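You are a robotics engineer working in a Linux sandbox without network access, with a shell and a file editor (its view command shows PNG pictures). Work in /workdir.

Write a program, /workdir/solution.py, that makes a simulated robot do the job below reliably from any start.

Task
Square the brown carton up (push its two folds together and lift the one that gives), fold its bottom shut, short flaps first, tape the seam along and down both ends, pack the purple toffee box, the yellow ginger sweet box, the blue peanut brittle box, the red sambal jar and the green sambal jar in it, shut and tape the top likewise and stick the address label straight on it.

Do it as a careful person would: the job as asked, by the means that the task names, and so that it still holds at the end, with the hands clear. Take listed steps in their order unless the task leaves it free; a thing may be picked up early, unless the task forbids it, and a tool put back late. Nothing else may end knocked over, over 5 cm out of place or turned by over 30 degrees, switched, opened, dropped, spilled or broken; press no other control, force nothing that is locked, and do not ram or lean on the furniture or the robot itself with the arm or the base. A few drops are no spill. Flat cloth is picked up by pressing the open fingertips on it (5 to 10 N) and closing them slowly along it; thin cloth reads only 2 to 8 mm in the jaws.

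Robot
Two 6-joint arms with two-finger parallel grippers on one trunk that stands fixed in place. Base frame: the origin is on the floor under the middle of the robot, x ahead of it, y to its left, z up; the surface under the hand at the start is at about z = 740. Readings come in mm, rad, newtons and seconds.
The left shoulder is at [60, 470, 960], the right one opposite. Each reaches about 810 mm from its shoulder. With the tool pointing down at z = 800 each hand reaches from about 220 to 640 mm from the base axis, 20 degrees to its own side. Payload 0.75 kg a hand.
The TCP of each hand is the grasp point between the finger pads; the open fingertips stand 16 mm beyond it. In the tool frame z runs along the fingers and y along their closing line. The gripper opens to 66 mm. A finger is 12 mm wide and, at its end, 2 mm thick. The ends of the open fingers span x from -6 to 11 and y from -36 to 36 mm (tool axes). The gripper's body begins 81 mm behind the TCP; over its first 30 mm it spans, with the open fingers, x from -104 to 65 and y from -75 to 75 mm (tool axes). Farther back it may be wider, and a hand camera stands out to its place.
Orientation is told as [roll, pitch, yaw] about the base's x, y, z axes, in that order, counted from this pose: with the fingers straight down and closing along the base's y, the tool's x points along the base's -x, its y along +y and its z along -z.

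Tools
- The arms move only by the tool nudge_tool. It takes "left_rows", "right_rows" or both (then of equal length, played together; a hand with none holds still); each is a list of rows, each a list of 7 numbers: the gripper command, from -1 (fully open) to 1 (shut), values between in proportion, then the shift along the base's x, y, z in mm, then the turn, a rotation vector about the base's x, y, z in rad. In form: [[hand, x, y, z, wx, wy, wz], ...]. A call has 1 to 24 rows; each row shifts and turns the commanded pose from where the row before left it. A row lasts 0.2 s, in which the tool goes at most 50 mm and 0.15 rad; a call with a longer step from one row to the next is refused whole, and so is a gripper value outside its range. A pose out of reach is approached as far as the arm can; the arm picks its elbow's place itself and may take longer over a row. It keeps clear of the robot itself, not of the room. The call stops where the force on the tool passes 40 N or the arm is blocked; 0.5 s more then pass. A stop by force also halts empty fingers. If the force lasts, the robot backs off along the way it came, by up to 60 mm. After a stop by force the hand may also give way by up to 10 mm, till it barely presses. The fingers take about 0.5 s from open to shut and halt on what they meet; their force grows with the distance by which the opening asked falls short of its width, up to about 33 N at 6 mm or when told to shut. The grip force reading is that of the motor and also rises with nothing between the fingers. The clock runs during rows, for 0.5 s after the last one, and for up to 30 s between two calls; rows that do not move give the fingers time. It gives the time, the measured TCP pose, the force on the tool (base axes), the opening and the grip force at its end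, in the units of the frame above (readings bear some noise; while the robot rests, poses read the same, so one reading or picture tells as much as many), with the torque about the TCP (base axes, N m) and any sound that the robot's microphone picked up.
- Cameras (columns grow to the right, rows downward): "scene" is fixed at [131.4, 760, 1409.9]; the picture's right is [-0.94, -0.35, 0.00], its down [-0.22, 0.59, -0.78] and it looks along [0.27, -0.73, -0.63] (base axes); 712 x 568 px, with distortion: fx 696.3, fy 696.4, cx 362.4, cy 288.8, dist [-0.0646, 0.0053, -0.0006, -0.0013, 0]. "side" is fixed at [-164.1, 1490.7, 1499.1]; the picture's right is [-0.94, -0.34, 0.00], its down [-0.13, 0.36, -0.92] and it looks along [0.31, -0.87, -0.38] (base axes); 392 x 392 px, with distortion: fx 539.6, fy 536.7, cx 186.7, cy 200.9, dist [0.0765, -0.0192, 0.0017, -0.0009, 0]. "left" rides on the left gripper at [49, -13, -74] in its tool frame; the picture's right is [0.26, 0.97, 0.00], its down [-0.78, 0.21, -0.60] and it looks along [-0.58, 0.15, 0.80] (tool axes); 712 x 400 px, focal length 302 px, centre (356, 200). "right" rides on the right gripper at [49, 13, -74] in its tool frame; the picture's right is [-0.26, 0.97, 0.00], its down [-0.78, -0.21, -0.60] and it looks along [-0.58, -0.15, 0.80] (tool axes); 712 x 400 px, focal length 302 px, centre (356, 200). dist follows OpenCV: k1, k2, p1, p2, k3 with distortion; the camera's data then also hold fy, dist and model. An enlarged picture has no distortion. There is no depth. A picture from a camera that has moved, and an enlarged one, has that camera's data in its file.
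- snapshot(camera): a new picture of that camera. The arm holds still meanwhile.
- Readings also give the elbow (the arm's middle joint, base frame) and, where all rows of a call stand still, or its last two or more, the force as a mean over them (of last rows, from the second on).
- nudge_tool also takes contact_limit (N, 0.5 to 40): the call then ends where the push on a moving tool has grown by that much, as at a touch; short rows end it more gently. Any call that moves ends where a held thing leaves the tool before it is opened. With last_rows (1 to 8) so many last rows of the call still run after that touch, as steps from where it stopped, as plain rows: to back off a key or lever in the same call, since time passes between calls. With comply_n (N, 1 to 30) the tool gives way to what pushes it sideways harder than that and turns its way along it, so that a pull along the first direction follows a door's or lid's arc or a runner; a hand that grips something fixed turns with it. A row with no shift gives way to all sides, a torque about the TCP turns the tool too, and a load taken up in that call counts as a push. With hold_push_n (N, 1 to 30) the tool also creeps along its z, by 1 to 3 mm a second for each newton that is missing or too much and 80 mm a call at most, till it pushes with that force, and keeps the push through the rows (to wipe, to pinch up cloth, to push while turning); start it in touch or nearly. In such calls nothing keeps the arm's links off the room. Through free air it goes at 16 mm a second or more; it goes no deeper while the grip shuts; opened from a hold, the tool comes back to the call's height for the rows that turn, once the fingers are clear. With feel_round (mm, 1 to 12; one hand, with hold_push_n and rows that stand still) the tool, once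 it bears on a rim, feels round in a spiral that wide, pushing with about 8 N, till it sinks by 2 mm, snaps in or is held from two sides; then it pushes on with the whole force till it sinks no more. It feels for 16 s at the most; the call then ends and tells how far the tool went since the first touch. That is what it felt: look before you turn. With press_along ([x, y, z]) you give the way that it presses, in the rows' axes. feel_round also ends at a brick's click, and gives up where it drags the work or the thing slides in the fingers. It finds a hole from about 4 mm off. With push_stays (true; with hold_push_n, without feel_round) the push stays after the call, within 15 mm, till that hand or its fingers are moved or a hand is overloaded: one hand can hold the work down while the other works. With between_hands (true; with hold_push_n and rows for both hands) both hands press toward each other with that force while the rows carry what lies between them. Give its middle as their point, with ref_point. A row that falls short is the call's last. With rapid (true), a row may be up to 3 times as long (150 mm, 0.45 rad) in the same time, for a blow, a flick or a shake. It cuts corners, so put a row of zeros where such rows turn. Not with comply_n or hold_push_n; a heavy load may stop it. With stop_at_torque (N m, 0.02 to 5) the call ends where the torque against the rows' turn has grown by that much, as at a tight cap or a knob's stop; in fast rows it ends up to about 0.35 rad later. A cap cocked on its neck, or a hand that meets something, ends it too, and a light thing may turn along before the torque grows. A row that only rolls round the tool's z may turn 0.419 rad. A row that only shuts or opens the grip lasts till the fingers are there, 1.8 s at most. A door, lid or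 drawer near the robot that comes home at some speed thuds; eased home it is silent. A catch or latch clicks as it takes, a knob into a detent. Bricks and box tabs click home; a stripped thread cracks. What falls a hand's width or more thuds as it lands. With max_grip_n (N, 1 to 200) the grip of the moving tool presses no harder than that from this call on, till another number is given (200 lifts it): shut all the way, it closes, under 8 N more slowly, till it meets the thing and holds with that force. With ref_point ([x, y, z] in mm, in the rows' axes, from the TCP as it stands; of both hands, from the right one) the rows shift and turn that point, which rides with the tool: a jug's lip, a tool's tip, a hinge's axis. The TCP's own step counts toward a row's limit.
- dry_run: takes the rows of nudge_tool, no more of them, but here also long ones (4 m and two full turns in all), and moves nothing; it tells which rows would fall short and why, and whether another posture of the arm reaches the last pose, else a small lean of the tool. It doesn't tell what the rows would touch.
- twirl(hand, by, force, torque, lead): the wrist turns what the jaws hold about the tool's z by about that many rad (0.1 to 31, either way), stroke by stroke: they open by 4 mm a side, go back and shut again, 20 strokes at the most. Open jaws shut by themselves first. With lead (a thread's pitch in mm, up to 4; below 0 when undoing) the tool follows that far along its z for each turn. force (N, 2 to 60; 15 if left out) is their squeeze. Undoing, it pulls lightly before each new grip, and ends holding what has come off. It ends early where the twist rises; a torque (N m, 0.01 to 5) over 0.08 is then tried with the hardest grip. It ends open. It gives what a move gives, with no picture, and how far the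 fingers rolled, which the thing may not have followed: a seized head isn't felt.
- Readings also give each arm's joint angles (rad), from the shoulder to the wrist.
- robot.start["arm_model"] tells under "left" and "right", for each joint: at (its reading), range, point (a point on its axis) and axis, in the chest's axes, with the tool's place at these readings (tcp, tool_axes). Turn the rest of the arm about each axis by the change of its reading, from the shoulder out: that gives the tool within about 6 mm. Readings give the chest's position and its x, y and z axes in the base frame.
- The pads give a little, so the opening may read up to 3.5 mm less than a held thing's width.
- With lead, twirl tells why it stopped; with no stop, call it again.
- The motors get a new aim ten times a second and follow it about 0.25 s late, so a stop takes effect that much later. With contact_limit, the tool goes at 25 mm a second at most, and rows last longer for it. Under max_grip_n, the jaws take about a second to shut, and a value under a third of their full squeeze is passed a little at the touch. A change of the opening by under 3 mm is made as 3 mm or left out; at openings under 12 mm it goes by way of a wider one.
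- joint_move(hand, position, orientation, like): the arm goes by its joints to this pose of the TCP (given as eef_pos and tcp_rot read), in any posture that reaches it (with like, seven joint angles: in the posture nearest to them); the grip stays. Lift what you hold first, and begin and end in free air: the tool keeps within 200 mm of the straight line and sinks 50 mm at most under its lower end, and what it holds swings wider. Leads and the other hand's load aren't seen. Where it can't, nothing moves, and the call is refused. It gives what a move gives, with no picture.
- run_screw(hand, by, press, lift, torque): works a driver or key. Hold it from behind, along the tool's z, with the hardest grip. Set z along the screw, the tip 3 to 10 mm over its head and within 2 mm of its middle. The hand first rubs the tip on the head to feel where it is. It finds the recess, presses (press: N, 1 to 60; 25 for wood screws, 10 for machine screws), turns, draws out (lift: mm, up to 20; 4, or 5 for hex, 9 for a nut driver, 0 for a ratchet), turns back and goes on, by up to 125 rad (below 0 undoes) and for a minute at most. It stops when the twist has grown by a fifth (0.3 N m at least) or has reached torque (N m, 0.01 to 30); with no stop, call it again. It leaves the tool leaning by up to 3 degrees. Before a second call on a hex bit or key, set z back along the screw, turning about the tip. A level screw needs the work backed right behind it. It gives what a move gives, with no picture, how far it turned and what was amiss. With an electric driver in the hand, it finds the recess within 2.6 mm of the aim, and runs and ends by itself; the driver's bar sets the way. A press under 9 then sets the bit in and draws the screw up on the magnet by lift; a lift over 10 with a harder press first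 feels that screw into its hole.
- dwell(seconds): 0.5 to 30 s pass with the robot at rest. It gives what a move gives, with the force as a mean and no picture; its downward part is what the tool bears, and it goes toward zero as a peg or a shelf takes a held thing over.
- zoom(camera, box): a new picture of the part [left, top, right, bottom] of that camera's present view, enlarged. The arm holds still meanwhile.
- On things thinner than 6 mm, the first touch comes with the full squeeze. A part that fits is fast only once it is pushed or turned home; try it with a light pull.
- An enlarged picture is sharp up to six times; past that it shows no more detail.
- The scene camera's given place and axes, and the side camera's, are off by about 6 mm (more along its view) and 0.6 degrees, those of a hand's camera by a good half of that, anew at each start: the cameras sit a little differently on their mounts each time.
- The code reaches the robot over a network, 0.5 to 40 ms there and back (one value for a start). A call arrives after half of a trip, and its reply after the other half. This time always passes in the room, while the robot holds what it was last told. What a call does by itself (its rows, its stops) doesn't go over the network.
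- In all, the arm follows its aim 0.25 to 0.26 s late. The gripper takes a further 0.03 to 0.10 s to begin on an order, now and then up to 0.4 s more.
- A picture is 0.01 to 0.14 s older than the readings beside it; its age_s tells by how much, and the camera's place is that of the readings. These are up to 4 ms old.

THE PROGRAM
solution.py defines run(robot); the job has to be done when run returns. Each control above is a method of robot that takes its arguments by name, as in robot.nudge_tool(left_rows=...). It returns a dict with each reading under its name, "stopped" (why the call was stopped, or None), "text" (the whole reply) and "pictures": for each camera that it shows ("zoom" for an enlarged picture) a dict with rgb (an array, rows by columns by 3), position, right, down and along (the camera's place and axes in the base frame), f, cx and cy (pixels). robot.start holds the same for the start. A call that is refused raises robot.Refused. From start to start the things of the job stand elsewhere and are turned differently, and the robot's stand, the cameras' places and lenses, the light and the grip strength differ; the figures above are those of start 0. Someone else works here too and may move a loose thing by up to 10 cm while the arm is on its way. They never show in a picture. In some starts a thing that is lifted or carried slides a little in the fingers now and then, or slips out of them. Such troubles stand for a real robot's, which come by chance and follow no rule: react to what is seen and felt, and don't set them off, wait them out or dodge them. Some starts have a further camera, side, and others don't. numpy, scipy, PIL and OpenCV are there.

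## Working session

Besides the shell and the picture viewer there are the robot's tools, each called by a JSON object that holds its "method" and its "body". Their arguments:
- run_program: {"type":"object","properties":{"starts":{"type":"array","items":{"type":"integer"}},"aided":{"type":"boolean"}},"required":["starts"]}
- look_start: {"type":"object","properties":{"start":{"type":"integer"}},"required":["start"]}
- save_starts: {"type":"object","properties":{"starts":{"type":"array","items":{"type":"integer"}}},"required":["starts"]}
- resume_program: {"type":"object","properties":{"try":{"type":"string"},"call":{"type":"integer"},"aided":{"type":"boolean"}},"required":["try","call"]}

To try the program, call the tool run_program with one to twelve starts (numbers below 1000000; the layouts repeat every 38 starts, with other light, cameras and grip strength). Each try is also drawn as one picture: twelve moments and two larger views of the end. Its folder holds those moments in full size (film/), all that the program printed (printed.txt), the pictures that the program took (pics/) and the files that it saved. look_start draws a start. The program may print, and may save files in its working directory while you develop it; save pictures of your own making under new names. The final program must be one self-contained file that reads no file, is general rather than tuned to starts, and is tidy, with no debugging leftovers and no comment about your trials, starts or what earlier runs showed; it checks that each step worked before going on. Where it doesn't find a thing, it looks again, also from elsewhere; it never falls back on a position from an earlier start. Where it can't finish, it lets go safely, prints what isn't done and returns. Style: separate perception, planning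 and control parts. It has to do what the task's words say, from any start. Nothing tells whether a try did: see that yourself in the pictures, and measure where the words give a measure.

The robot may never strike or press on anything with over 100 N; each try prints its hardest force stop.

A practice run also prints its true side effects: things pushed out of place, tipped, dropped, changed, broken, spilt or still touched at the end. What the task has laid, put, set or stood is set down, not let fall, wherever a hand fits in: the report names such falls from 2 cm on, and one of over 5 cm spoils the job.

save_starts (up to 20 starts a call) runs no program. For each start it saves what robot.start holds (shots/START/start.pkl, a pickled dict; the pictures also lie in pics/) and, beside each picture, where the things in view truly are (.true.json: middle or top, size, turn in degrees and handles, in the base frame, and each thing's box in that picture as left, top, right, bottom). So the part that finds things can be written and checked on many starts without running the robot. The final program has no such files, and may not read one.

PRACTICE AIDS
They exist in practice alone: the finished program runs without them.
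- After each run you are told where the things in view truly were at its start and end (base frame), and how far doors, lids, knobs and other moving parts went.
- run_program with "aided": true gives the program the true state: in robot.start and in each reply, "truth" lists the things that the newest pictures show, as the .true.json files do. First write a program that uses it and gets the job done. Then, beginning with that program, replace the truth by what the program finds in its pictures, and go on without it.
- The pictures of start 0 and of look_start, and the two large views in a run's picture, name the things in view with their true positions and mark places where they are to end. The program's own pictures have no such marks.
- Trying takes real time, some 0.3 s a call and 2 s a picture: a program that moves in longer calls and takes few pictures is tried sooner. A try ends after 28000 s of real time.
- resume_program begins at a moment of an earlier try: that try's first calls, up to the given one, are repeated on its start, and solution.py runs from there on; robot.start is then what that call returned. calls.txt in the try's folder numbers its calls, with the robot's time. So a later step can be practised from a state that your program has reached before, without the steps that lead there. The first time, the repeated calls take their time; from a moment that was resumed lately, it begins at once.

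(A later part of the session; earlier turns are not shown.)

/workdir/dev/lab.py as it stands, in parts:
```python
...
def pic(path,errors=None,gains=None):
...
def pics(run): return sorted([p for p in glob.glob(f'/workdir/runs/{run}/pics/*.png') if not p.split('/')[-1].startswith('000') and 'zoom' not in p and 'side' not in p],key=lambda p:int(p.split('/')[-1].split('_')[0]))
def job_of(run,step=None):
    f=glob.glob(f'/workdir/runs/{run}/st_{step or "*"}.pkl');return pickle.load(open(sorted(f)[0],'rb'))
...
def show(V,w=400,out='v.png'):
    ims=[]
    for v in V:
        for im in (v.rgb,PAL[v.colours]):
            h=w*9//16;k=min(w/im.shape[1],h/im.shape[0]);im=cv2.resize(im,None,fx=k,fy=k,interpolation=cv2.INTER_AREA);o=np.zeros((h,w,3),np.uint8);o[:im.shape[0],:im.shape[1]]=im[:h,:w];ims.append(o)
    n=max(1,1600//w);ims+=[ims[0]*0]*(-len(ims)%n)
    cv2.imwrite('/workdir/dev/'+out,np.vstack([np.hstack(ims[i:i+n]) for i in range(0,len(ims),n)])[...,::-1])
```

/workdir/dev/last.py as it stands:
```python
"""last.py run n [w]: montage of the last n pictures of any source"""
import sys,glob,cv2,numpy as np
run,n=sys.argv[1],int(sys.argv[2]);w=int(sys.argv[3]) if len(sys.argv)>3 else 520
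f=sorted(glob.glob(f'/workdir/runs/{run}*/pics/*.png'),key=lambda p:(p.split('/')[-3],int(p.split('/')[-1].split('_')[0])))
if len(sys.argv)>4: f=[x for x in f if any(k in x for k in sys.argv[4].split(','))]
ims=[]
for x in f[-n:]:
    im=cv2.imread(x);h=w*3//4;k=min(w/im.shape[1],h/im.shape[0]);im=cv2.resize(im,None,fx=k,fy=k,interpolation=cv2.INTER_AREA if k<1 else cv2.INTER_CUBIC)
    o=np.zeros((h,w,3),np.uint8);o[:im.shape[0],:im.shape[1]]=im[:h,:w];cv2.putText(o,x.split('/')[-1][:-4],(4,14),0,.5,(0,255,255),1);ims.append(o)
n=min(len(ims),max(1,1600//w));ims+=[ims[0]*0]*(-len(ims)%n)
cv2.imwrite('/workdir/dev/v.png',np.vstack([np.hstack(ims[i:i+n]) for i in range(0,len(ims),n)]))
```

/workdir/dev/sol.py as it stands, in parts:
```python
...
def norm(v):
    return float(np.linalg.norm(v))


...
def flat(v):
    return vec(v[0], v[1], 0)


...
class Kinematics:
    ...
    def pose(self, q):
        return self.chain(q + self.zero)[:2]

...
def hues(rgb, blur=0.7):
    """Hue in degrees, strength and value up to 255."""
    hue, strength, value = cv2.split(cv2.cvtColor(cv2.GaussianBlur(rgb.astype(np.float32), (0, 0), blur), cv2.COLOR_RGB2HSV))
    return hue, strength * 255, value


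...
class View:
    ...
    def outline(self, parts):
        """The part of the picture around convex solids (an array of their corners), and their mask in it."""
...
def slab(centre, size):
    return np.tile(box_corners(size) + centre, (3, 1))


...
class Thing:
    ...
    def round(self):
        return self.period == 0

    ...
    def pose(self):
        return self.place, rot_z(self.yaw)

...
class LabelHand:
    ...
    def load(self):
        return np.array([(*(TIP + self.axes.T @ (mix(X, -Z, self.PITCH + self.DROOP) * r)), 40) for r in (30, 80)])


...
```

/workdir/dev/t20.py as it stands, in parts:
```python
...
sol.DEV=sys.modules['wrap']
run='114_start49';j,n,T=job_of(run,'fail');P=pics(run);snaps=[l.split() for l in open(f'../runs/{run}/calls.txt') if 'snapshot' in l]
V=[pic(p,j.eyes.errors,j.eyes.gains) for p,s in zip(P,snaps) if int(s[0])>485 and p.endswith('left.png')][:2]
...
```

```bash
cd /workdir/dev; cat > /tmp/a.py <<'E'
from lab import *
j=job_of('114_start74','fail')[0]
R=pickle.load(open('/workdir/runs/114_start74/rec.pkl','rb'))
for side,sent,q,f,t in R[-22:]:
    if side=='right':
        a=j.right;p,A=a.pose(q);s=a.pose(sent)
        print(side,(p+A@TIP).round(1),(s[0]+s[1]@TIP).round(1),f,np.round(q,2),np.round(A[:,2],2))
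print(j.place.blank.place,j.place.blank.yaw/DEG,[(t.name,t.place) for t in j.place.things], JOINT_LOW,JOINT_HIGH)
E
PYTHONPATH=. python3 /tmp/a.py; python3 last.py 114_start74 4 700
```

```text
Traceback (most recent call last):
  File "/tmp/a.py", line 1, in <module>
    from lab import *
  File "/workdir/dev/lab.py", line 1, in <module>
    from wrap import *
  File "/workdir/dev/wrap.py", line 3, in <module>
    import sol
  File "/workdir/dev/sol.py", line 11, in <module>
    import cv2
ModuleNotFoundError: No module named 'cv2'
```

View /workdir/dev/v.png

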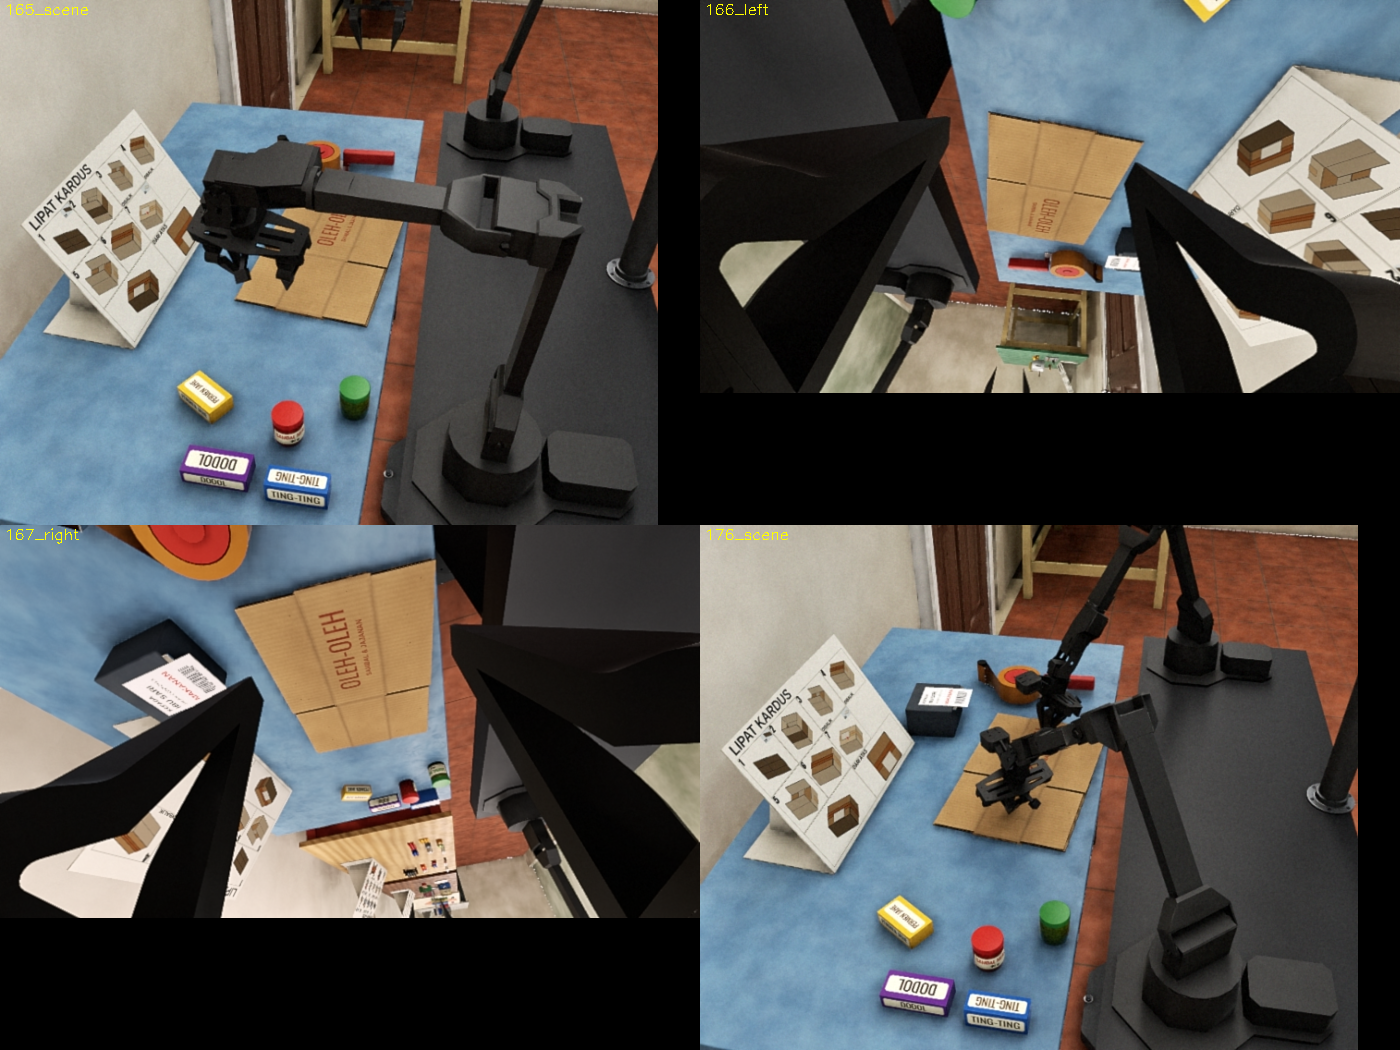

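```bash
cd /workdir/dev; echo $PYTHONPATH; cp /tmp/a.py ta.py; python3 ta.py
```

```text
right [ 345.9 -412.5 1064.3] [ 348.7 -410.9 1070.7] [1.  0.9 0. ] [-0.  -0.2  1.8  0.3  1.6 -1.5] [-0.   0.3 -1. ]
right [ 345.9 -412.5 1064.3] [ 348.7 -410.9 1070.7] [-0.8 -0.2  0.7] [-0.  -0.2  1.8  0.3  1.6 -1.5] [-0.   0.3 -1. ]
right [ 345.9 -412.5 1064.3] [ 348.7 -410.9 1070.7] [ 0.1 -0.1 -0.5] [-0.  -0.2  1.8  0.3  1.6 -1.5] [-0.   0.3 -1. ]
right [ 345.9 -412.5 1064.3] [ 348.7 -410.9 1070.7] [ 0.3  0.6 -0.1] [-0.  -0.2  1.8  0.3  1.6 -1.5] [-0.   0.3 -1. ]
right [ 345.9 -412.5 1064.3] [ 348.7 -410.9 1070.7] [-0.5 -0.1 -0.1] [-0.  -0.2  1.8  0.3  1.6 -1.5] [-0.   0.3 -1. ]
right [ 382.5 -218.9  834.7] [ 384.7 -214.3  838.1] [ 0.4 -0.2  0.8] [ 0.6  0.2  2.1  0.1  0.5 -0.2] [ 0.2  0.2 -0.9]
right [ 381.3 -216.6  757.6] [ 384.8 -212.4  761.8] [ 0.  -0.9  0.6] [ 0.7  0.4  2.2  0.1  0.3 -0.2] [ 0.2  0.2 -0.9]
right [ 382.3 -216.8  756.2] [ 390.5 -211.6  757.3] [-8.7 -7.1 17.5] [ 0.7  0.4  2.2  0.1  0.2 -0.3] [ 0.2  0.2 -0.9]
right [ 385.2 -216.1  757.6] [ 387.1 -214.9  746.8] [0.1 0.7 3.1] [ 0.7  0.4  2.1  0.1  0.2 -0.2] [ 0.3  0.2 -0.9]
right [ 385.3 -216.1  757.6] [ 387.1 -214.9  746.8] [-1.1 -0.5  2.1] [ 0.7  0.4  2.1  0.1  0.2 -0.2] [ 0.3  0.2 -0.9]
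right [ 384.9 -216.3  757.5] [ 385.3 -216.1  757.6] [-3.3 -2.4  5.5] [ 0.7  0.4  2.1  0.1  0.2 -0.2] [ 0.3  0.2 -0.9]
[397.3 -82.2 740. ] 84.34494820863358 [('tape gun', array([ 450.3, -418.8,  740. ])), ('address label', array([ 625.1, -247.3,  740. ])), ('purple toffee box', array([460., 490., 740.])), ('yellow ginger sweet box', array([525. , 360.6, 740. ])), ('blue peanut brittle box', array([325., 505., 740.])), ('red sambal jar', array([370., 400., 740.])), ('green sambal jar', array([272.5, 330.2, 740. ])), ('flat carton', array([397.3, -82.2, 740. ]))] [-3.  -1.8  0.4 -3.  -1.8 -3. ] [3.  1.2 3.  3.  2.1 3. ]
```

```bash
cd /workdir; sed -n 64,196p src/30_planning.py; sed -n 145,209p src/10_geometry.py
```

```text
def joint_distance(a, b):
    return float(np.abs((a - b) * (1, 1, 0.8, 0.4, 0.5, 0.25)).max())


def plan_route(arm, goal, obstacles, other, wanted=35.0):
    """Joint waypoints that take the arm to `goal` through free air."""
    rng = np.random.default_rng(0)
    ends = [arm_clearance(arm, q, obstacles, other) for q in (arm.q, goal)]

    def free(a, b):
        for t in np.linspace(0, 1, int(joint_distance(a, b) / 0.05) + 2):
            q = a + (b - a) * t
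            allowed = min(wanted, *(c - 4 + 60 * joint_distance(q, e) for c, e in zip(ends, (arm.q, goal))))
            if arm_clearance(arm, q, obstacles, other) < allowed:
                return False
        return True

    def raised(q, by):
        return arm.nearest(q, shifted(arm.pose(q), by))

    if free(arm.q, goal):
        return [goal]
    for height in (60, 130, 200, 280):
        first, last = raised(arm.q, Z * height), raised(goal, Z * height)
        for way in ([first, goal], [last, goal], [first, last, goal]):
            if all(free(a, b) for a, b in zip([arm.q] + way, way)):
                return way
    for attempt in range(150):
        first, last = (raised(q, rng.normal(0, 50, 3) + Z * 90) for q in (arm.q, goal))
        middle = np.clip((first + last) / 2 + rng.normal(0, 0.2 + attempt / 250, 6), JOINT_LOW, JOINT_HIGH)
        way = [first, middle, last, goal]
        if all(free(a, b) for a, b in zip([arm.q] + way, way)):
            return way
    raise Trouble("no free way for an arm")


def posture_for(arm, poses, tolerance=0.12):
    """Joint angles at the first of the poses from which the arm can pass through them all, and their cost."""
    best = (None, np.inf)
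    reach = poses[0][0] - poses[0][1][:, 2] * WRIST - arm.shoulder
    within = shifted(poses[0], -unit(reach) * max(0.0, norm(reach) - 590))
    for seed in arm.solutions(within):
        q, first, cost = np.clip(seed, JOINT_LOW, JOINT_HIGH), None, 0.3 * (seed[4] < 0)
        worst = 0.0
        for pose in poses:
            q = arm.nearest(q, pose)
            first = q if first is None else first
            got = arm.pose(q)
            miss = max(norm(rotvec(got[1] @ pose[1].T)), norm(got[0] + got[1] @ TIP - pose[0] - pose[1] @ TIP) / 30)
            worst = max(worst, np.inf if miss > tolerance else 5 * miss + max(0, 0.25 - joint_margin(q))
                        + 2 * max(0, 0.3 - abs(q[4])))
        if cost + worst < best[1]:
            best = (first, cost + worst)
    return best


def best_way(arm, ways, obstacles=(), gap=66.0, wanted=12.0, tolerance=0.12):
    """Of several (cost, poses, anything), the one that suits the arm best: its poses, the rest and its first angles."""
    rated = []
    for cost, poses, extra in ways:
        clear = min(hand_clearance(pose, gap, obstacles) for pose in poses) if obstacles else wanted
        if clear > -6:
            rated.append((cost + max(0.0, wanted - clear) / 8, poses, extra))
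    best = (np.inf, None)
    for cost, poses, extra in sorted(rated, key=lambda way: way[0]):
        if cost >= best[0]:
            break
        q, strain = posture_for(arm, poses, tolerance)
        if q is not None:
            total = cost + strain + 0.1 * joint_distance(q, arm.q) + 0.2 * max(0.0, abs(q[3]) - 1.2)
            if total < best[0] and arm_clearance(arm, q, STAND) > -3:
                best = (total, (poses, extra, q))
    if best[1] is None:
        raise Trouble("no way for the hand to get there")
    return best[1]


def leaning(yaw, lean):
    """Tool axes with x toward the yaw, and the fingers leaning from straight down toward it."""
    return frame(mix(-Z, heading(yaw), lean), x=heading(yaw))


def viewing_ways(arm, point):
    """Poses, as (cost, [pose], None), from which the arm's camera looks down on a point between the open fingers."""
    outward = unit(flat(point - arm.shoulder))
    for lean, turn, distance in itertools.product((0, 20, 35, 50, 65), range(0, 360, 45), (130, 190, 250)):
        pose = placed(point, frame(mix(-Z, outward, lean * DEG), x=rot_z(turn * DEG) @ outward), vec(-25, 0, distance))
        yield 3 + 3 * unit(pose[1] @ (-74, 0, distance + 74))[2] + (distance - 130) / 60, [pose], None


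def end_viewing_ways(arm, carton, end):
    """Poses from which the arm's camera sees an end wall of the shut carton and half of its top."""
    outward, wall = unit(flat(carton.centre - arm.shoulder)), carton.axes[:, 0] * end
    for lean, turn, away in itertools.product((0, 15, 30), (0, 20, -20), (50, 35)):
        axes = frame(mix(-Z, outward, lean * DEG), x=rot_z(turn * DEG) @ wall)
        yield lean / 40 + abs(turn) / 50 + (50 - away) / 40, [(carton.at(end * (END + away), 0, TOP + 45), axes)], None


LEANS = [(lean * DEG, abs(lean) / 80) for lean in (0, -15, 15, -30, 30, -42, 42)]


def grasp_ways(thing, leans=LEANS):
    """Ways down onto a piece of goods, as (cost, [above, at], None). `leans` lists (lean, cost)."""
    grip = thing.place + Z * (44 if thing.round else 24)
    for yaw in np.arange(0, 2 * np.pi, np.pi / 8) if thing.round else (thing.yaw, thing.yaw + np.pi):
        for lean, cost in leans:
            above = at_height(grip, thing.level + 108) + heading(yaw) * max(0.0, -lean - 0.25) * 80
            yield cost, [(point, leaning(yaw, lean)) for point in (above, grip)], None


def raising_ways(jar):
    """Ways onto a lying jar from the side of its lid, so that a quarter turn of the hand stands it up."""
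    leans = [(sign * lean * DEG, abs(lean - 42) / 40) for lean in (33, 42, 50) for sign in (1, -1)]
    return [way for way in grasp_ways(jar, leans) if way[1][1][1][:, 2] @ heading(jar.yaw) < 0]


def can_reach(arm, ways, obstacles):
    try:
        best_way(arm, ways, obstacles, tolerance=0.04)
    except Trouble:
        return False
    return True


def drawing_ways(arm, thing):
    """Ways, as (cost, [above, on, nearer], None), of the shut fingers that draw a thing toward the shoulder by its top."""
    inward, along = unit(flat(arm.shoulder - thing.place)), heading(thing.yaw)
    top = thing.place + Z * thing.size[2] + along * (along @ inward) * (thing.size[0] - thing.size[1]) * 0.3
    for lean in (35, 45, 55, 62):
        axes = leaning(np.arctan2(-inward[1], -inward[0]), lean * DEG)
        yield lean / 100, [placed(top + shift, axes, TIP) for shift in (Z * 60, 0, inward * 55)], None


class Kinematics:
    """One arm. Joint angles are as they are read; `zero` is what the true angles have beyond that."""

    def __init__(self, side):
        self.sign = 1 if side == "right" else -1
        self.shoulder = vec(60, -470 * self.sign, 960)
        self.zero = np.zeros(6)

    def chain(self, q):
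        """TCP, tool axes, elbow, wrist and the six joint axes at the true angles q."""
        base = rot_z(self.sign * q[0])
        elbow = self.shoulder + (base @ rot_y(q[1] + ELBOW_OFFSET))[:, 2] * UPPER_ARM
        fore = base @ rot_y(q[1] + q[2])
        wrist = elbow + fore[:, 2] * FOREARM
        rolled = fore @ rot_z(self.sign * q[3])
        tool = rolled @ rot_y(q[4]) @ rot_z(self.sign * q[5])
        axes = [Z * self.sign, base[:, 1], base[:, 1], fore[:, 2] * self.sign, rolled[:, 1], tool[:, 2] * self.sign]
        return wrist + tool[:, 2] * WRIST, tool, elbow, wrist, axes

    def pose(self, q):
        return self.chain(q + self.zero)[:2]

    def read_pose(self, q):
        """The pose that the robot itself reckons from these angles."""
        return self.chain(q)[:2]

    def solutions(self, pose):
        """The joint angles for a pose, with the wrist bent forward and backward; none if out of reach."""
        reach = pose[0] - pose[1][:, 2] * WRIST - self.shoulder
        d, r = norm(reach), np.hypot(*reach[:2])
        if not 30 < d < UPPER_ARM + FOREARM - 0.1:
            return []
        turn = np.arctan2(reach[1], reach[0])
        upper = np.arctan2(r, reach[2]) - np.arccos((UPPER_ARM ** 2 + d * d - FOREARM ** 2) / (2 * UPPER_ARM * d))
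        fore = np.arctan2(r - UPPER_ARM * np.sin(upper), reach[2] - UPPER_ARM * np.cos(upper))
        fore = upper + (fore - upper) % (2 * np.pi)
        m = (rot_z(turn) @ rot_y(fore)).T @ pose[1]
        return [vec(self.sign * turn, upper - ELBOW_OFFSET, fore - upper + ELBOW_OFFSET,
                    self.sign * np.arctan2(b * m[1, 2], b * m[0, 2]), b * np.arccos(np.clip(m[2, 2], -1, 1)),
                    self.sign * np.arctan2(b * m[2, 1], -b * m[2, 0])) - self.zero for b in (1, -1)]

    def nearest(self, start, pose, point=TIP):
        """Angles near `start` that bring the tool's `point` to where the pose has it, and the axes nearly."""
        q, goal = start.copy(), pose[0] + pose[1] @ point
        for _ in range(30):
            p, tool, elbow, wrist, axes = self.chain(q + self.zero)
            p = p + tool @ point
            pivots = (self.shoulder, self.shoulder, elbow, wrist, wrist, wrist)
            jacobian = np.array([np.r_[cross(a, p - o), 150 * a] for a, o in zip(axes, pivots)]).T
            miss = np.r_[goal - p, 150 * rotvec(pose[1] @ tool.T)]
            pull, normal = jacobian.T @ miss + 50 * (start - q), jacobian.T @ jacobian + 50 * np.eye(6)
            step = np.linalg.solve(normal, pull)
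            held = (q <= JOINT_LOW) & (step < 0) | (q >= JOINT_HIGH) & (step > 0)
            if held.any():
                step = np.linalg.solve(normal + np.diag(held * 1e10), pull)
            q = np.clip(q + step * min(1, 0.3 / (np.abs(step).max() + 1e-9)), JOINT_LOW, JOINT_HIGH)
            if np.abs(step).max() < 2e-4:
                break
        return q


def joint_margin(q):
    return float(np.minimum(q - JOINT_LOW, JOINT_HIGH - q).min())
```

```bash
cd /workdir/dev; grep -E "^  (up|sheet|label)" ../runs/114_start{38,51,57,73}/log.txt | cut -c1-260 | sed 's/..\/runs\///; s/np.float64//g; s/array//g'; cat > ta.py <<'E'
from lab import *
V=[]
for s in (38,51,57,73):
    run=f'114_start{s}';j,n,T=job_of(run,'tape_top')
    calls=[l.split() for l in open(f'/workdir/runs/{run}/calls.txt')]
    P=pics(run)
    # first triple scene,left,right after a zoom following n
    allp=sorted(glob.glob(f'/workdir/runs/{run}/pics/*.png'),key=lambda p:int(p.split('/')[-1].split('_')[0]))
    z=[i for i,p in enumerate(allp) if 'zoom' in p]
    i=z[0];print([p.split('/')[-1] for p in allp[i:i+4]],len(z))
    V+=[cv2.resize(cv2.imread(p),(400,280)) for p in allp[i:i+4]]
cv2.imwrite('v.png',np.vstack([np.hstack(V[i:i+4]) for i in range(0,16,4)]))
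E
python3 ta.py
```

```text
114_start38/log.txt:  up R [ 529 -347  949] [-2  2 -1] [ 2  0 -1] w0.0 [ 553 -354  916] -90.0 47 [876.0, 956.0]  [ 611 -350  777] 
114_start38/log.txt:  up R [ 675 -440  943] [ 0 -4  4] [ 3  1 -2] w0.0 [ 693 -422  786] 34.0 125 [740.0, 832.0]  [ 611 -350  777] 
114_start38/log.txt:  up R [ 617 -336  890] [ 5 11 58] [ 0  0 -2] w0.0 [ 693 -422  786] 34.0 126 [740.0, 832.0]  [ 611 -350  777] 
114_start51/log.txt:  up R [ 520 -412  946] [ 1 -1  1] [ 2  0 -1] w0.0 [ 555 -410  912] -89.0 47 [873.0, 952.0]  [ 614 -409  777] 
114_start51/log.txt:  up R [ 627 -588  953] [-1  2 -5] [-6  2  0] w0.0 [ 623 -552  919] -1.0 46 [875.0, 963.0]  [ 614 -409  777] 
114_start57/log.txt:  up R [ 718 -341  939] [1 0 7] [ 5  2 -1] w0.0 [ 719 -346  897] -165.0 90 [835.0, 959.0]  [ 751 -429  777] 
114_start73/log.txt:  up R [ 641 -377  945] [1 1 3] [ 1  0 -2] w0.0 [ 649 -319  740] -13.0 0 [740.0, 741.0]  [ 702 -210  777] 
114_start73/log.txt:  up R [ 618 -385  944] [-1  2  4] [ 1  0 -2] w0.0 [ 649 -319  740] -13.0 0 [740.0, 741.0]  [ 702 -210  777] 
['757_zoom.png', '758_scene.png', '759_left.png', '760_right.png'] 3
['764_zoom.png', '765_scene.png', '766_left.png', '767_right.png'] 3
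['778_zoom.png', '779_scene.png', '780_left.png', '781_right.png'] 3
['776_zoom.png', '777_scene.png', '778_left.png', '779_right.png'] 2
```

View /workdir/dev/v.png

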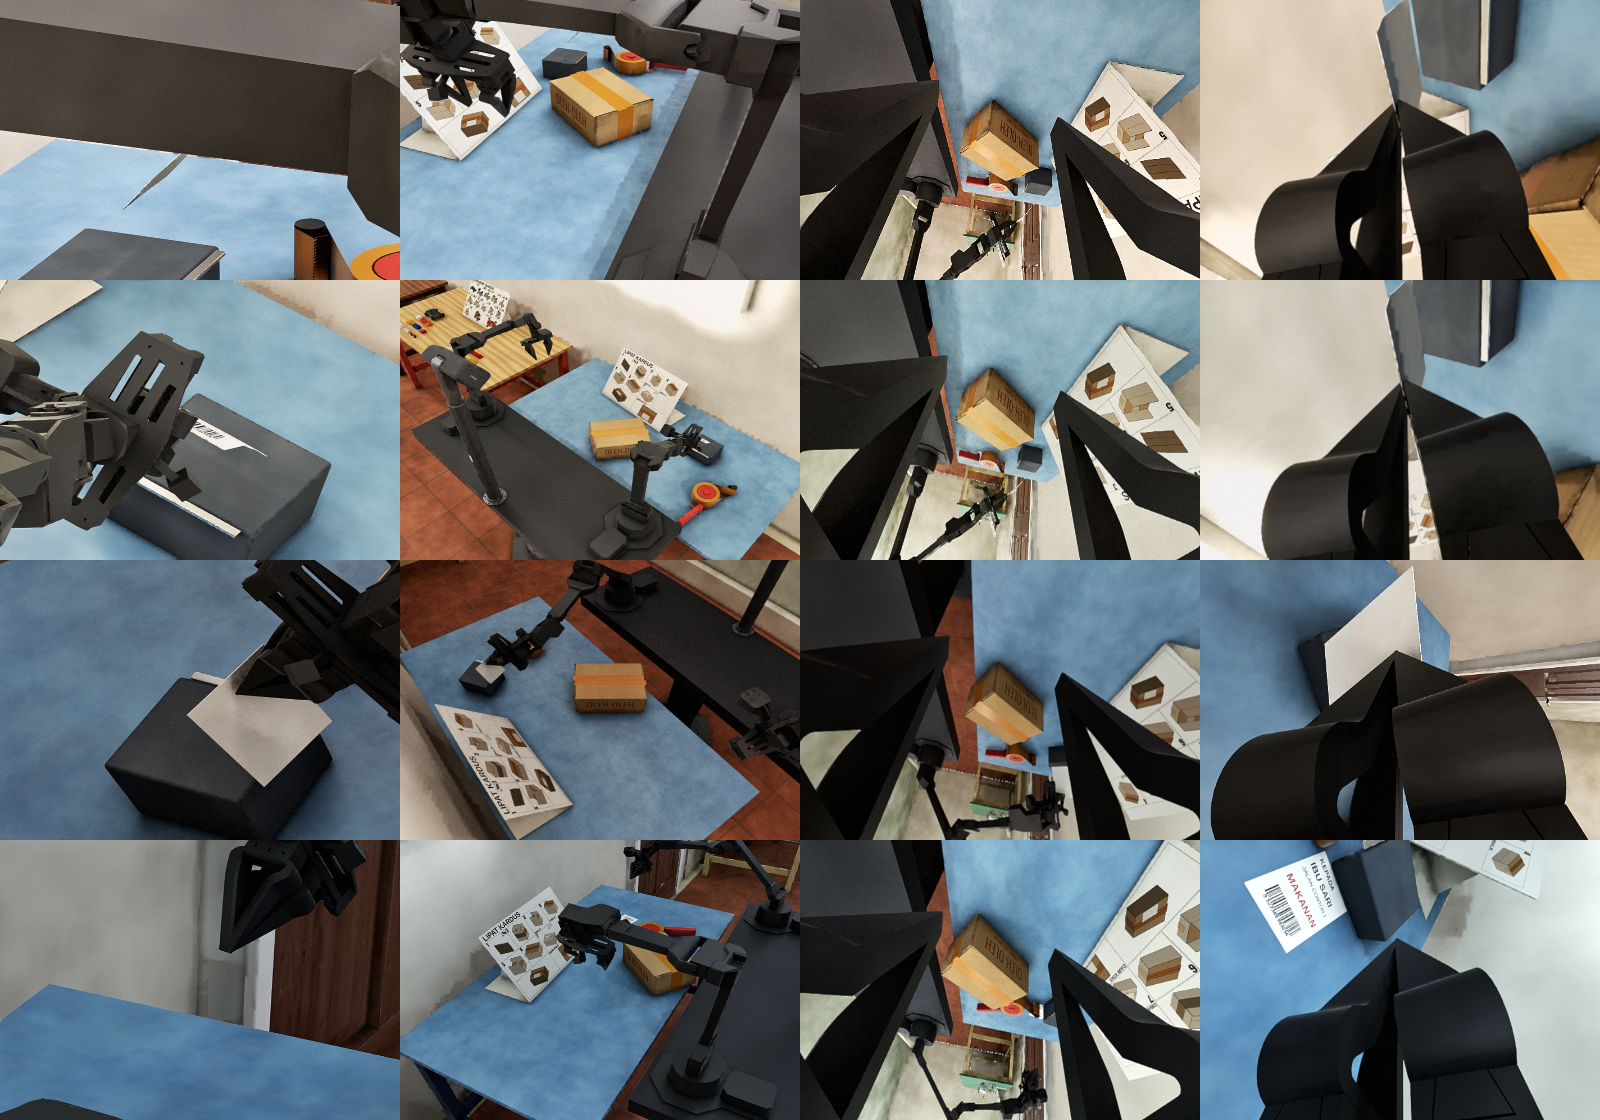

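```bash
cd /workdir/dev; grep -nE "holds|  (purp|yell|blue|red |gree) at|FAIL" ../runs/114_start{49,38,51,57,73}/log.txt | cut -c1-150 | sed 's/..\/runs\///' | grep -v " at " | awk -F: '{printf "%s%s", ($1!=p?"\n"$1:""), $3; p=$1}'; echo; grep -n "SLOTS" -A6 ../src/32_hands.py | head -12; cat t20.py
```

```text
114_start49/log.txt   holds 2518   holds 2358   holds 2104   holds 1391   holds 290   holds 202FAIL Trouble('the yellow ginger sweet box was lost') @ pack
114_start38/log.txt   holds 2464   holds 2300   holds 2586   holds 1971   holds 1206FAIL Trouble('the label could not be taken') @ take_label
114_start51/log.txt   holds 2380   holds 2290   holds 2853   holds 2116   holds 1300FAIL Trouble('the carton was not seen where it should be') @ check_label
114_start57/log.txt   holds 2443   holds 2295   holds 2003   holds 1578   holds 780FAIL Trouble('the label is not seen to lie straight on the carton') @ check_label
114_start73/log.txt   holds 2402   holds 2189   holds 2041   holds 1794   holds 874FAIL Trouble('the label could not be taken') @ take_label
159:SLOTS = {"red": Slot(-87, 37, 22, 24, 8, -1), "green": Slot(-87, -37, 22, 24, 8, -1), "purple": Slot(-2, 30, 19, 0, 12, 1),
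160-         "blue": Slot(0, -42, 24, 0, 12, 1), "yellow": Slot(-12, 40, 22, 0, 0, -1, "purple")}
161-
162-
163-class LabelHand:
164-    """Poses of the tool that pinches one end of the label, which hangs from the fingertips by its free length."""
165-
from lab import *
sol.DEV=sys.modules['wrap']
run='114_start49';j,n,T=job_of(run,'fail');P=pics(run);snaps=[l.split() for l in open(f'../runs/{run}/calls.txt') if 'snapshot' in l]
V=[pic(p,j.eyes.errors,j.eyes.gains) for p,s in zip(P,snaps) if int(s[0])>485 and p.endswith('left.png')][:2]
print([v.name for v in V]);show(V,400)
```

```bash
cd /workdir/dev; cat > ta.py <<'E'
from lab import *
sol.DEV=sys.modules['wrap']
ims=[]
for s in (49,38,57,73):
  run=f'114_start{s}';j,n,T=job_of(run,'turn_over');P=pics(run);snaps=[l.split() for l in open(f'../runs/{run}/calls.txt') if 'snapshot' in l]
  e=job_of(run,'pack' if s!=49 else 'fail')[1]
  V=[pic(p,j.eyes.errors,j.eyes.gains) for p,s_ in zip(P,snaps) if n<int(s_[0])<=e and p.endswith('left.png')]
  c=j.place.carton
  V=[v for v in V if norm(flat(v.place-c.centre))<190]
  for v in V[:6]:
    window,mask=v.outline(np.array([slab(Z*HALF_HEIGHT,(2*HALF_LENGTH-10,2*HALF_WIDTH-10,0))])@c.axes.T+c.centre)
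    h,st,val=[x[window][mask>0] for x in hues(v.rgb*j.eyes.gains['left'])]
    print(s,v.name,[int(((h>a)&(h<68)&(st>b)&(val>60)).sum()) for a,b in ((36,150),(38,120),(38,172),(40,100),(42,80))],np.percentile(h[(st>66)&(h<70)&(val>42)],(50,90,99)).round())
  ims.append(V[4])
show(ims,400)
E
python3 ta.py
```

```text
49 458_left.png [0, 0, 0, 0, 0] [30. 31. 32.]
49 475_left.png [83, 94, 12, 82, 71] [30. 31. 33.]
49 493_left.png [31, 29, 0, 3, 0] [30. 35. 41.]
49 513_left.png [19, 35, 0, 26, 25] [30. 38. 42.]
49 531_left.png [2607, 1574, 1375, 914, 290] [31. 41. 43.]
49 534_left.png [2166, 1372, 1114, 651, 180] [30. 40. 43.]
38 476_left.png [0, 0, 0, 0, 0] [29. 30. 32.]
38 491_left.png [14, 31, 0, 28, 25] [29. 31. 32.]
38 508_left.png [22, 79, 0, 114, 94] [29. 31. 39.]
38 523_left.png [17, 54, 3, 59, 40] [29. 33. 39.]
38 539_left.png [3053, 1993, 1685, 1687, 1206] [29. 38. 44.]
57 489_left.png [0, 0, 0, 0, 0] [31. 33. 33.]
57 508_left.png [0, 0, 0, 0, 0] [31. 33. 33.]
57 526_left.png [5, 21, 0, 16, 22] [31. 33. 45.]
57 544_left.png [1, 10, 0, 30, 31] [31. 40. 45.]
57 560_left.png [2989, 2995, 2642, 1361, 780] [32. 42. 46.]
73 476_left.png [12, 0, 0, 0, 0] [33. 35. 36.]
73 497_left.png [46, 12, 0, 9, 7] [33. 35. 36.]
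73 515_left.png [70, 54, 0, 23, 108] [33. 36. 45.]
73 533_left.png [32, 23, 0, 32, 97] [34. 42. 47.]
73 551_left.png [2904, 2933, 2640, 1599, 841] [34. 43. 46.]
```

View /workdir/dev/v.png

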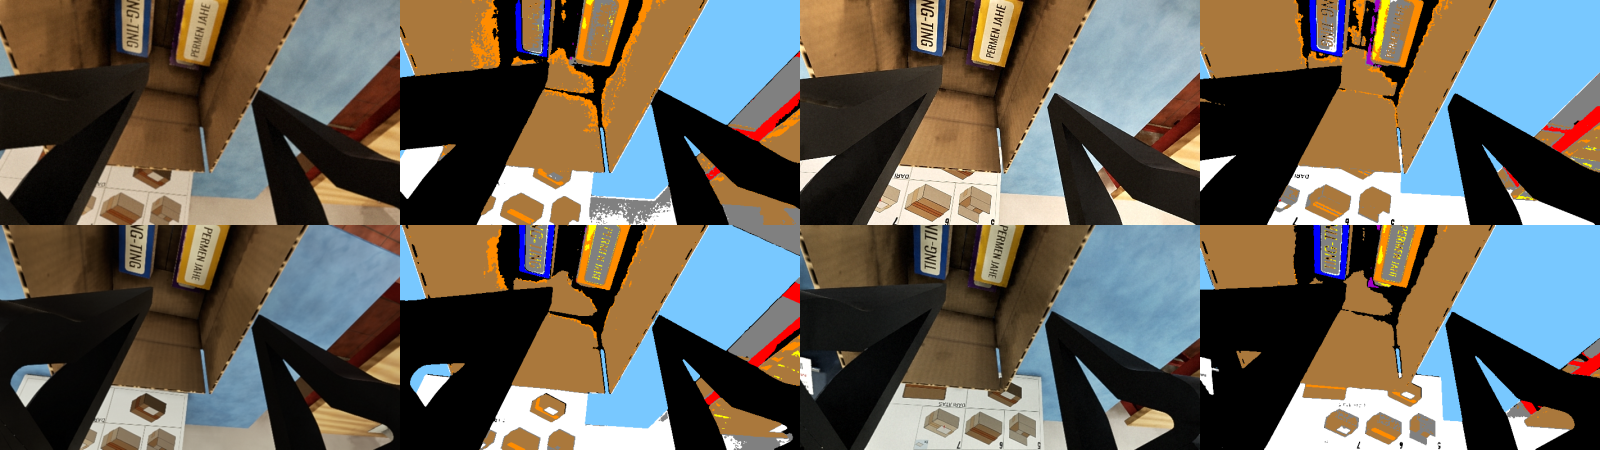

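```bash
cd /workdir/dev; cat > ta.py <<'E'
from lab import *
for d in sorted(glob.glob('/workdir/runs/11[0-4]_start*')):
    run=d.split('/')[-1];o=[]
    for st in ('survey','tape','turn_over','tape_top'):
        try: j,n,T=job_of(run,st)
        except Exception as e: continue
        g=T['red tape gun'];o.append(f"{st[:6]} T{np.round(g['centre'][:2]).astype(int)} {g['yaw']:.0f} M{np.round(j.place.gun.place[:2]).astype(int)} {j.place.gun.yaw/DEG:.0f}")
    if len(o)>1: print(run,' | '.join(o))
E
python3 ta.py; grep -n "class GunHand" -A19 ../src/32_hands.py
```

```text
111_start45 survey T[ 474 -555] -20 M[ 483 -551] -19 | tape T[ 471 -554] -18 M[ 484 -549] -18 | turn_o T[ 471 -554] -18 M[ 484 -549] -18
111_start47 survey T[ 355 -433] 23 M[ 357 -429] 23 | tape T[ 382 -440] 25 M[ 384 -431] 23 | turn_o T[ 382 -440] 25 M[ 384 -431] 23
111_start49 survey T[ 483 -540] 0 M[ 480 -544] -0 | tape T[ 489 -544] 2 M[ 479 -544] -0 | turn_o T[ 489 -544] 2 M[ 479 -544] -0
111_start51 survey T[ 367 -561] -12 M[ 366 -562] -12 | tape T[ 404 -566] -11 M[ 411 -561] -12 | turn_o T[ 404 -566] -11 M[ 411 -561] -12
114_start38 survey T[ 373 -471] 2 M[ 382 -467] 2 | tape T[ 403 -476] 3 M[ 410 -468] 3 | turn_o T[ 403 -476] 3 M[ 410 -468] 3 | tape_t T[ 385 -477] 3 M[ 391 -473] 4
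114_start49 survey T[ 483 -540] 0 M[ 480 -545] -1 | tape T[ 487 -542] 0 M[ 480 -544] 0 | turn_o T[ 487 -542] 0 M[ 480 -544] 0
114_start51 survey T[ 367 -561] -12 M[ 366 -562] -12 | tape T[ 403 -561] -9 M[ 411 -561] -13 | turn_o T[ 403 -561] -9 M[ 411 -561] -13 | tape_t T[ 367 -567] -5 M[ 362 -568] -6
114_start57 survey T[ 480 -505] 13 M[ 476 -504] 13 | tape T[ 480 -510] 14 M[ 477 -505] 13 | turn_o T[ 480 -510] 14 M[ 477 -505] 13 | tape_t T[ 481 -513] 15 M[ 476 -510] 14
114_start73 survey T[ 431 -238] 23 M[ 426 -240] 24 | tape T[ 457 -259] 22 M[ 450 -259] 24 | turn_o T[ 457 -259] 22 M[ 450 -259] 24 | tape_t T[ 459 -263] 24 M[ 452 -261] 23
70:class GunHand:
71-    """Poses of the tool that holds the tape gun."""
72-
73-    BALLS = np.array([(20, 0, 29, 45), (35, 9, 29, 56), (-110, -17, 29, 22), (-145, -17, 29, 18), (100, -25, 29, 35), (141, -50, 29, 28)])
74-
75-    def __init__(self, arm, seat):
76-        self.seat = seat
77-        arm.hold(np.c_[seat[0] + self.BALLS[:, :3] @ seat[1].T, self.BALLS[:, 3]], 4.6, seat[0] + seat[1] @ ROLLER)
78-
79-    def lying(self, gun):
80-        return chained(gun.pose, inverse(self.seat))
81-
82-    def rolling(self, carton, along, up, degrees):
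83-        """The roller is over the seam's line, and the gun points down, turned by `degrees` toward the far end."""
84-        s = carton.axes[:, 0]
85-        x, y = mix(-Z, s, degrees * DEG), mix(s, Z, degrees * DEG)
86-        return chained(placed(carton.at(along, 0, up), np.column_stack([x, y, cross(x, y)]), ROLLER), inverse(self.seat))
87-
88-
89-def anchor_pose(carton):
```

```bash
cd /workdir/dev; cat > ta.py <<'E'
from lab import *
run='114_start73'
for st in ('survey','clear_room','square_up','stand_up','shut_bottom','tape'):
    j,n,T=job_of(run,st);g=T['red tape gun'];print(st,n,np.round(g['centre'][:2]),g['yaw'],j.place.blank.place,j.place.blank.yaw/DEG)
E
python3 ta.py; grep -vE "^  (label|holds)" ../runs/114_start73/log.txt | cut -c1-170 | sed -n 1,40p; python3 - <<'E'
import cv2,glob,numpy as np
P=sorted(glob.glob('/workdir/runs/114_start73/pics/*scene.png'),key=lambda p:int(p.split('/')[-1].split('_')[0]))
print([p.split('/')[-1] for p in P[:16]])
E
```

```text
survey 59 [ 431. -238.] 23.0 [396.7  52.9 740. ] -72.06244567215559
clear_room 85 [ 431. -238.] 23.0 [396.7  52.9 740. ] -72.06244567215559
square_up 196 [ 456. -258.] 24.0 [397.6  15.1 740. ] -89.64917642059616
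stand_up 209 [ 456. -258.] 24.0 [397.6  15.1 740. ] -89.64917642059616
shut_bottom 275 [ 456. -258.] 24.0 [397.6  15.1 740. ] -89.64917642059616
tape 384 [ 457. -259.] 22.0 [397.6  15.1 740. ] -89.64917642059616
   label [ 665.2 -202.2  740. ] 72.49 (np.float64(17437.0), np.float64(0.9966562830166232))
   work [360. -25. 740.] [ 225. -630.] [915. 725.]
== survey call 59 sim 84 real 157 T[376, 137, 742] -72/0 w2~,2 B 0~ -0~ 0~ 0~ T 0 -0 0~ 0
== clear_room call 85 sim 129 real 214 T[376, 137, 742] -72/0 w2,2~ B 0 -0~ 0 0~ T 0 -0~ 0 0~
  [109] stopped in row 1 (right hand): the force on the tool passed its limit at 40 N (the readings are from after the stop); the commanded pose is now the measured one 
  [122] stopped in row 1 (right hand): the force on the tool passed its limit at 44 N (the readings are from after the stop); the commanded pose is now the measured one 
l 0 R [ 404 -193  743] [-4.9 11.3 -0.7] [ -9 -19  18] L [397 231 739] [-5  8 11] th2 t2 [403 113 746] -88.0
l 0 R [ 399 -185  743] [-0.   2.7 -0.7] [ 1 -2  5] L [395 228 739] [-3  8  5] th2 t2 [404 109 746] -89.0
l 0 R [ 398 -183  743] [ 0.5  0.9 -1. ] [ -6 -20   9] L [394 224 739] [ 1 14  3] th2 t2 [403 107 746] -89.0
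l 10 R [ 397 -181  747] [ 2.1 -1.1  5.2] [  2 -16  -3] L [393 225 738] [ 4 12  3] th2 t2 [403 107 747] -89.0
l 22 R [ 399 -178  765] [-0.3 -4.1 -0.6] [  3 -16   0] L [393 226 738] [ 0 10  6] th9 t2 [403 109 746] -88.0
l 40 R [ 400 -173  783] [-0.8 -8.5 -1.3] [  2 -13   0] L [393 228 739] [1 8 3] th16 t2 [403 110 746] -88.0
l 60 R [ 396 -167  804] [  3.  -14.4  -1.7] [  0 -10   0] L [393 229 738] [2 4 4] th23 t2 [402 111 746] -89.0
l 78 R [ 397 -160  822] [  1.7 -22.3  -1.8] [-2 -8  1] L [393 229 738] [0 1 4] th30 t2 [402 111 746] -89.0
a 43 R [ 395 -144  858] [ 0.3 -3.5  0.1] [ 0 -4  0] L [394 220 744] [-1  5 -3] th46 t3 [403 102 749] -89.0
a 56 R [ 395 -146  882] [-0.1 -3.6  1.1] [-1 -6  3] L [397 188 747] [-2  7  0] th59 t4 [405  71 750] -89.0
a 68 R [ 395 -145  896] [ 0.3 -1.2  3.1] [-1 -7  8] L [396 160 745] [-2 10  2] th70 t4 [404  43 749] -89.0
a 80 R [ 395 -136  909] [-0.1 -4.8  0.2] [-1 -4 14] L [394 129 743] [-2  9 -1] th84 t3 [404  12 749] -89.0
a 90 R [ 395 -121  914] [ 0.5 -5.1 -1.9] [-1 -3  7] L [388 109 746] [ 0  5 -2] th96 t4 [401  -7 750] -87.0
a 96 R [ 392 -112  911] [-2.9 -1.2  0.4] [ 1 -1 12] L [395 279 855] [ 2 -1  0] th95 t0 [400  -7 742] -87.0
a 112 R [390 -66 901] [-0.9 -1.5 -1.1] [ 0  3 15] L [393 280 855] [ 2  0 -1] th112 t0 [400  -7 742] -87.0
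a 124 R [387 -41 870] [ 2.2  5.2 13.2] [-4 -2  2] L [393 280 855] [ 0  1 -2] th133 t0 [401 -35 742] -88.0
a 134 R [392 -26 865] [-6.1  7.6 -0.6] [-4 -6  9] L [394 280 856] [ 2  0 -2] th135 t0 [401 -27 742] -88.0
a 134 R [392 -25 865] [ 0.2 -0.4 -0.6] [2 1 6] L [393 280 856] [ 2  0 -1] th135 t0 [402 -26 742] -88.0
   M[395 -29 829] yaw-89 cor91 up[0 0 0 0] lo[0 0 0 0] sh0.99 | T[402, -27, 742] -88/0 w91,91 B 0 0 0~ 0 T 0 0 0~ 0~
== square_up call 196 sim 264 real 411 T[402, -27, 742] -88/0 w91,91 B 0 0 0~ 0 T 0 0 0~ 0~
   flap 2.6
   M[358 -20 876] yaw-39 cor89 up[0 0 0 0] lo[0 0 0 0] sh1.00 | T[310, -86, 876] -38/90 w88,88 B 0 0 0 0 T 0~ 0~ 0~ 0~
== stand_up call 209 sim 290 real 443 T[310, -86, 876] -38/90 w88,88 B 0 0 0 0 T 0~ 0~ 0~ 0~
  take L[-124  -11  117]m[ 3  3 -2]F[1 0 1] R[123   7 113]m[-1  1  2]F[2 5 2] T[310, -86, 876] -38/90 w88,88 B 0 0 0 0 T 0~ 0 0~ 0~
  20 L[-88  -7 113]m[ 3 -1  2]F[-8  1  1] R[ 87   7 112]m[-1  1  3]F[6 5 1] T[305, -85, 876] -38/90 w88,88 B 20 16 0 0 T 0 0~ 0~ 0~
  45 L[-64 -10 100]m[3 2 2]F[-5 -1  2] R[ 67   7 103]m[-6  0 -1]F[5 3 3] T[306, -87, 876] -37/90 w88,88 B 46 38 0 0 T 0 0~ 0~ 0~
  70 L[-46  -9  76]m[1 1 3]F[-2 -2  3] R[48  8 80]m[-3 -1  0]F[3 3 3] T[306, -86, 876] -37/90 w88,88 B 74 68 0 0 T 0 0~ 0~ 0~
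  88 L[-41  -8  60]m[ 1  1 -1]F[-2 -1  4] R[42  7 60]m[-2  0 -1]F[3 4 4] T[306, -86, 876] -37/90 w88,88 B 89 88 0 0 T 0~ 0 0~ 0~
  115 L[-41  -9  60]m[ 1  2 -1]F[-1 -1  4] R[43  6 25]m[1 1 2]F[0 4 2] T[306, -86, 876] -37/90 w88,88 B 89 117 0 0 T 0~ 0 0~ 0~
  135 L[-39  -5  60]m[-1 -2  0]F[ 1 -1  3] R[53  9  7]m[ 2  0 -2]F[-2  0  2] T[311, -87, 876] -37/90 w89,89 B 89 132 0 0 T 0~ 0 0~ 0~
  148 L[-39  -5  60]m[-1 -2 -1]F[0 0 4] R[67  9 -8]m[-1  0  1]F[-2  1  2] T[311, -88, 876] -37/90 w89,89 B 89 148 0 0 T 0~ 0 0~ 0~
  148 L[-39  -5  60]m[-1 -2 -1]F[ 2 -1  3] R[68  9 -9]m[-2  0  1]F[-2  2  2] T[311, -88, 876] -37/90 w89,89 B 89 149 0 0 T 0~ 0 0~ 0~
  95 L[-39  -5  59]m[-1 -2  1]F[ 1 -2  3] R[34  5 49]m[6 1 2]F[-1 -4  0] T[311, -87, 876] -37/90 w89,89 B 90 97 0 0 T 0~ 0 0~ 0~
  115 L[-42  -6  28]m[-1 -2 -1]F[-2  1  2] R[33  6 49]m[6 1 3]F[ 0 -3 -1] T[311, -87, 876] -37/90 w89,89 B 115 97 0 0 T 0 0~ 0~ 0~
['000_scene.png', '019_scene.png', '039_scene.png', '058_scene.png', '068_scene.png', '103_scene.png', '121_scene.png', '134_scene.png', '150_scene.png', '167_scene.png', '178_scene.png', '180_scene.png', '182_scene.png', '184_scene.png', '186_scene.png', '188_scene.png']
```

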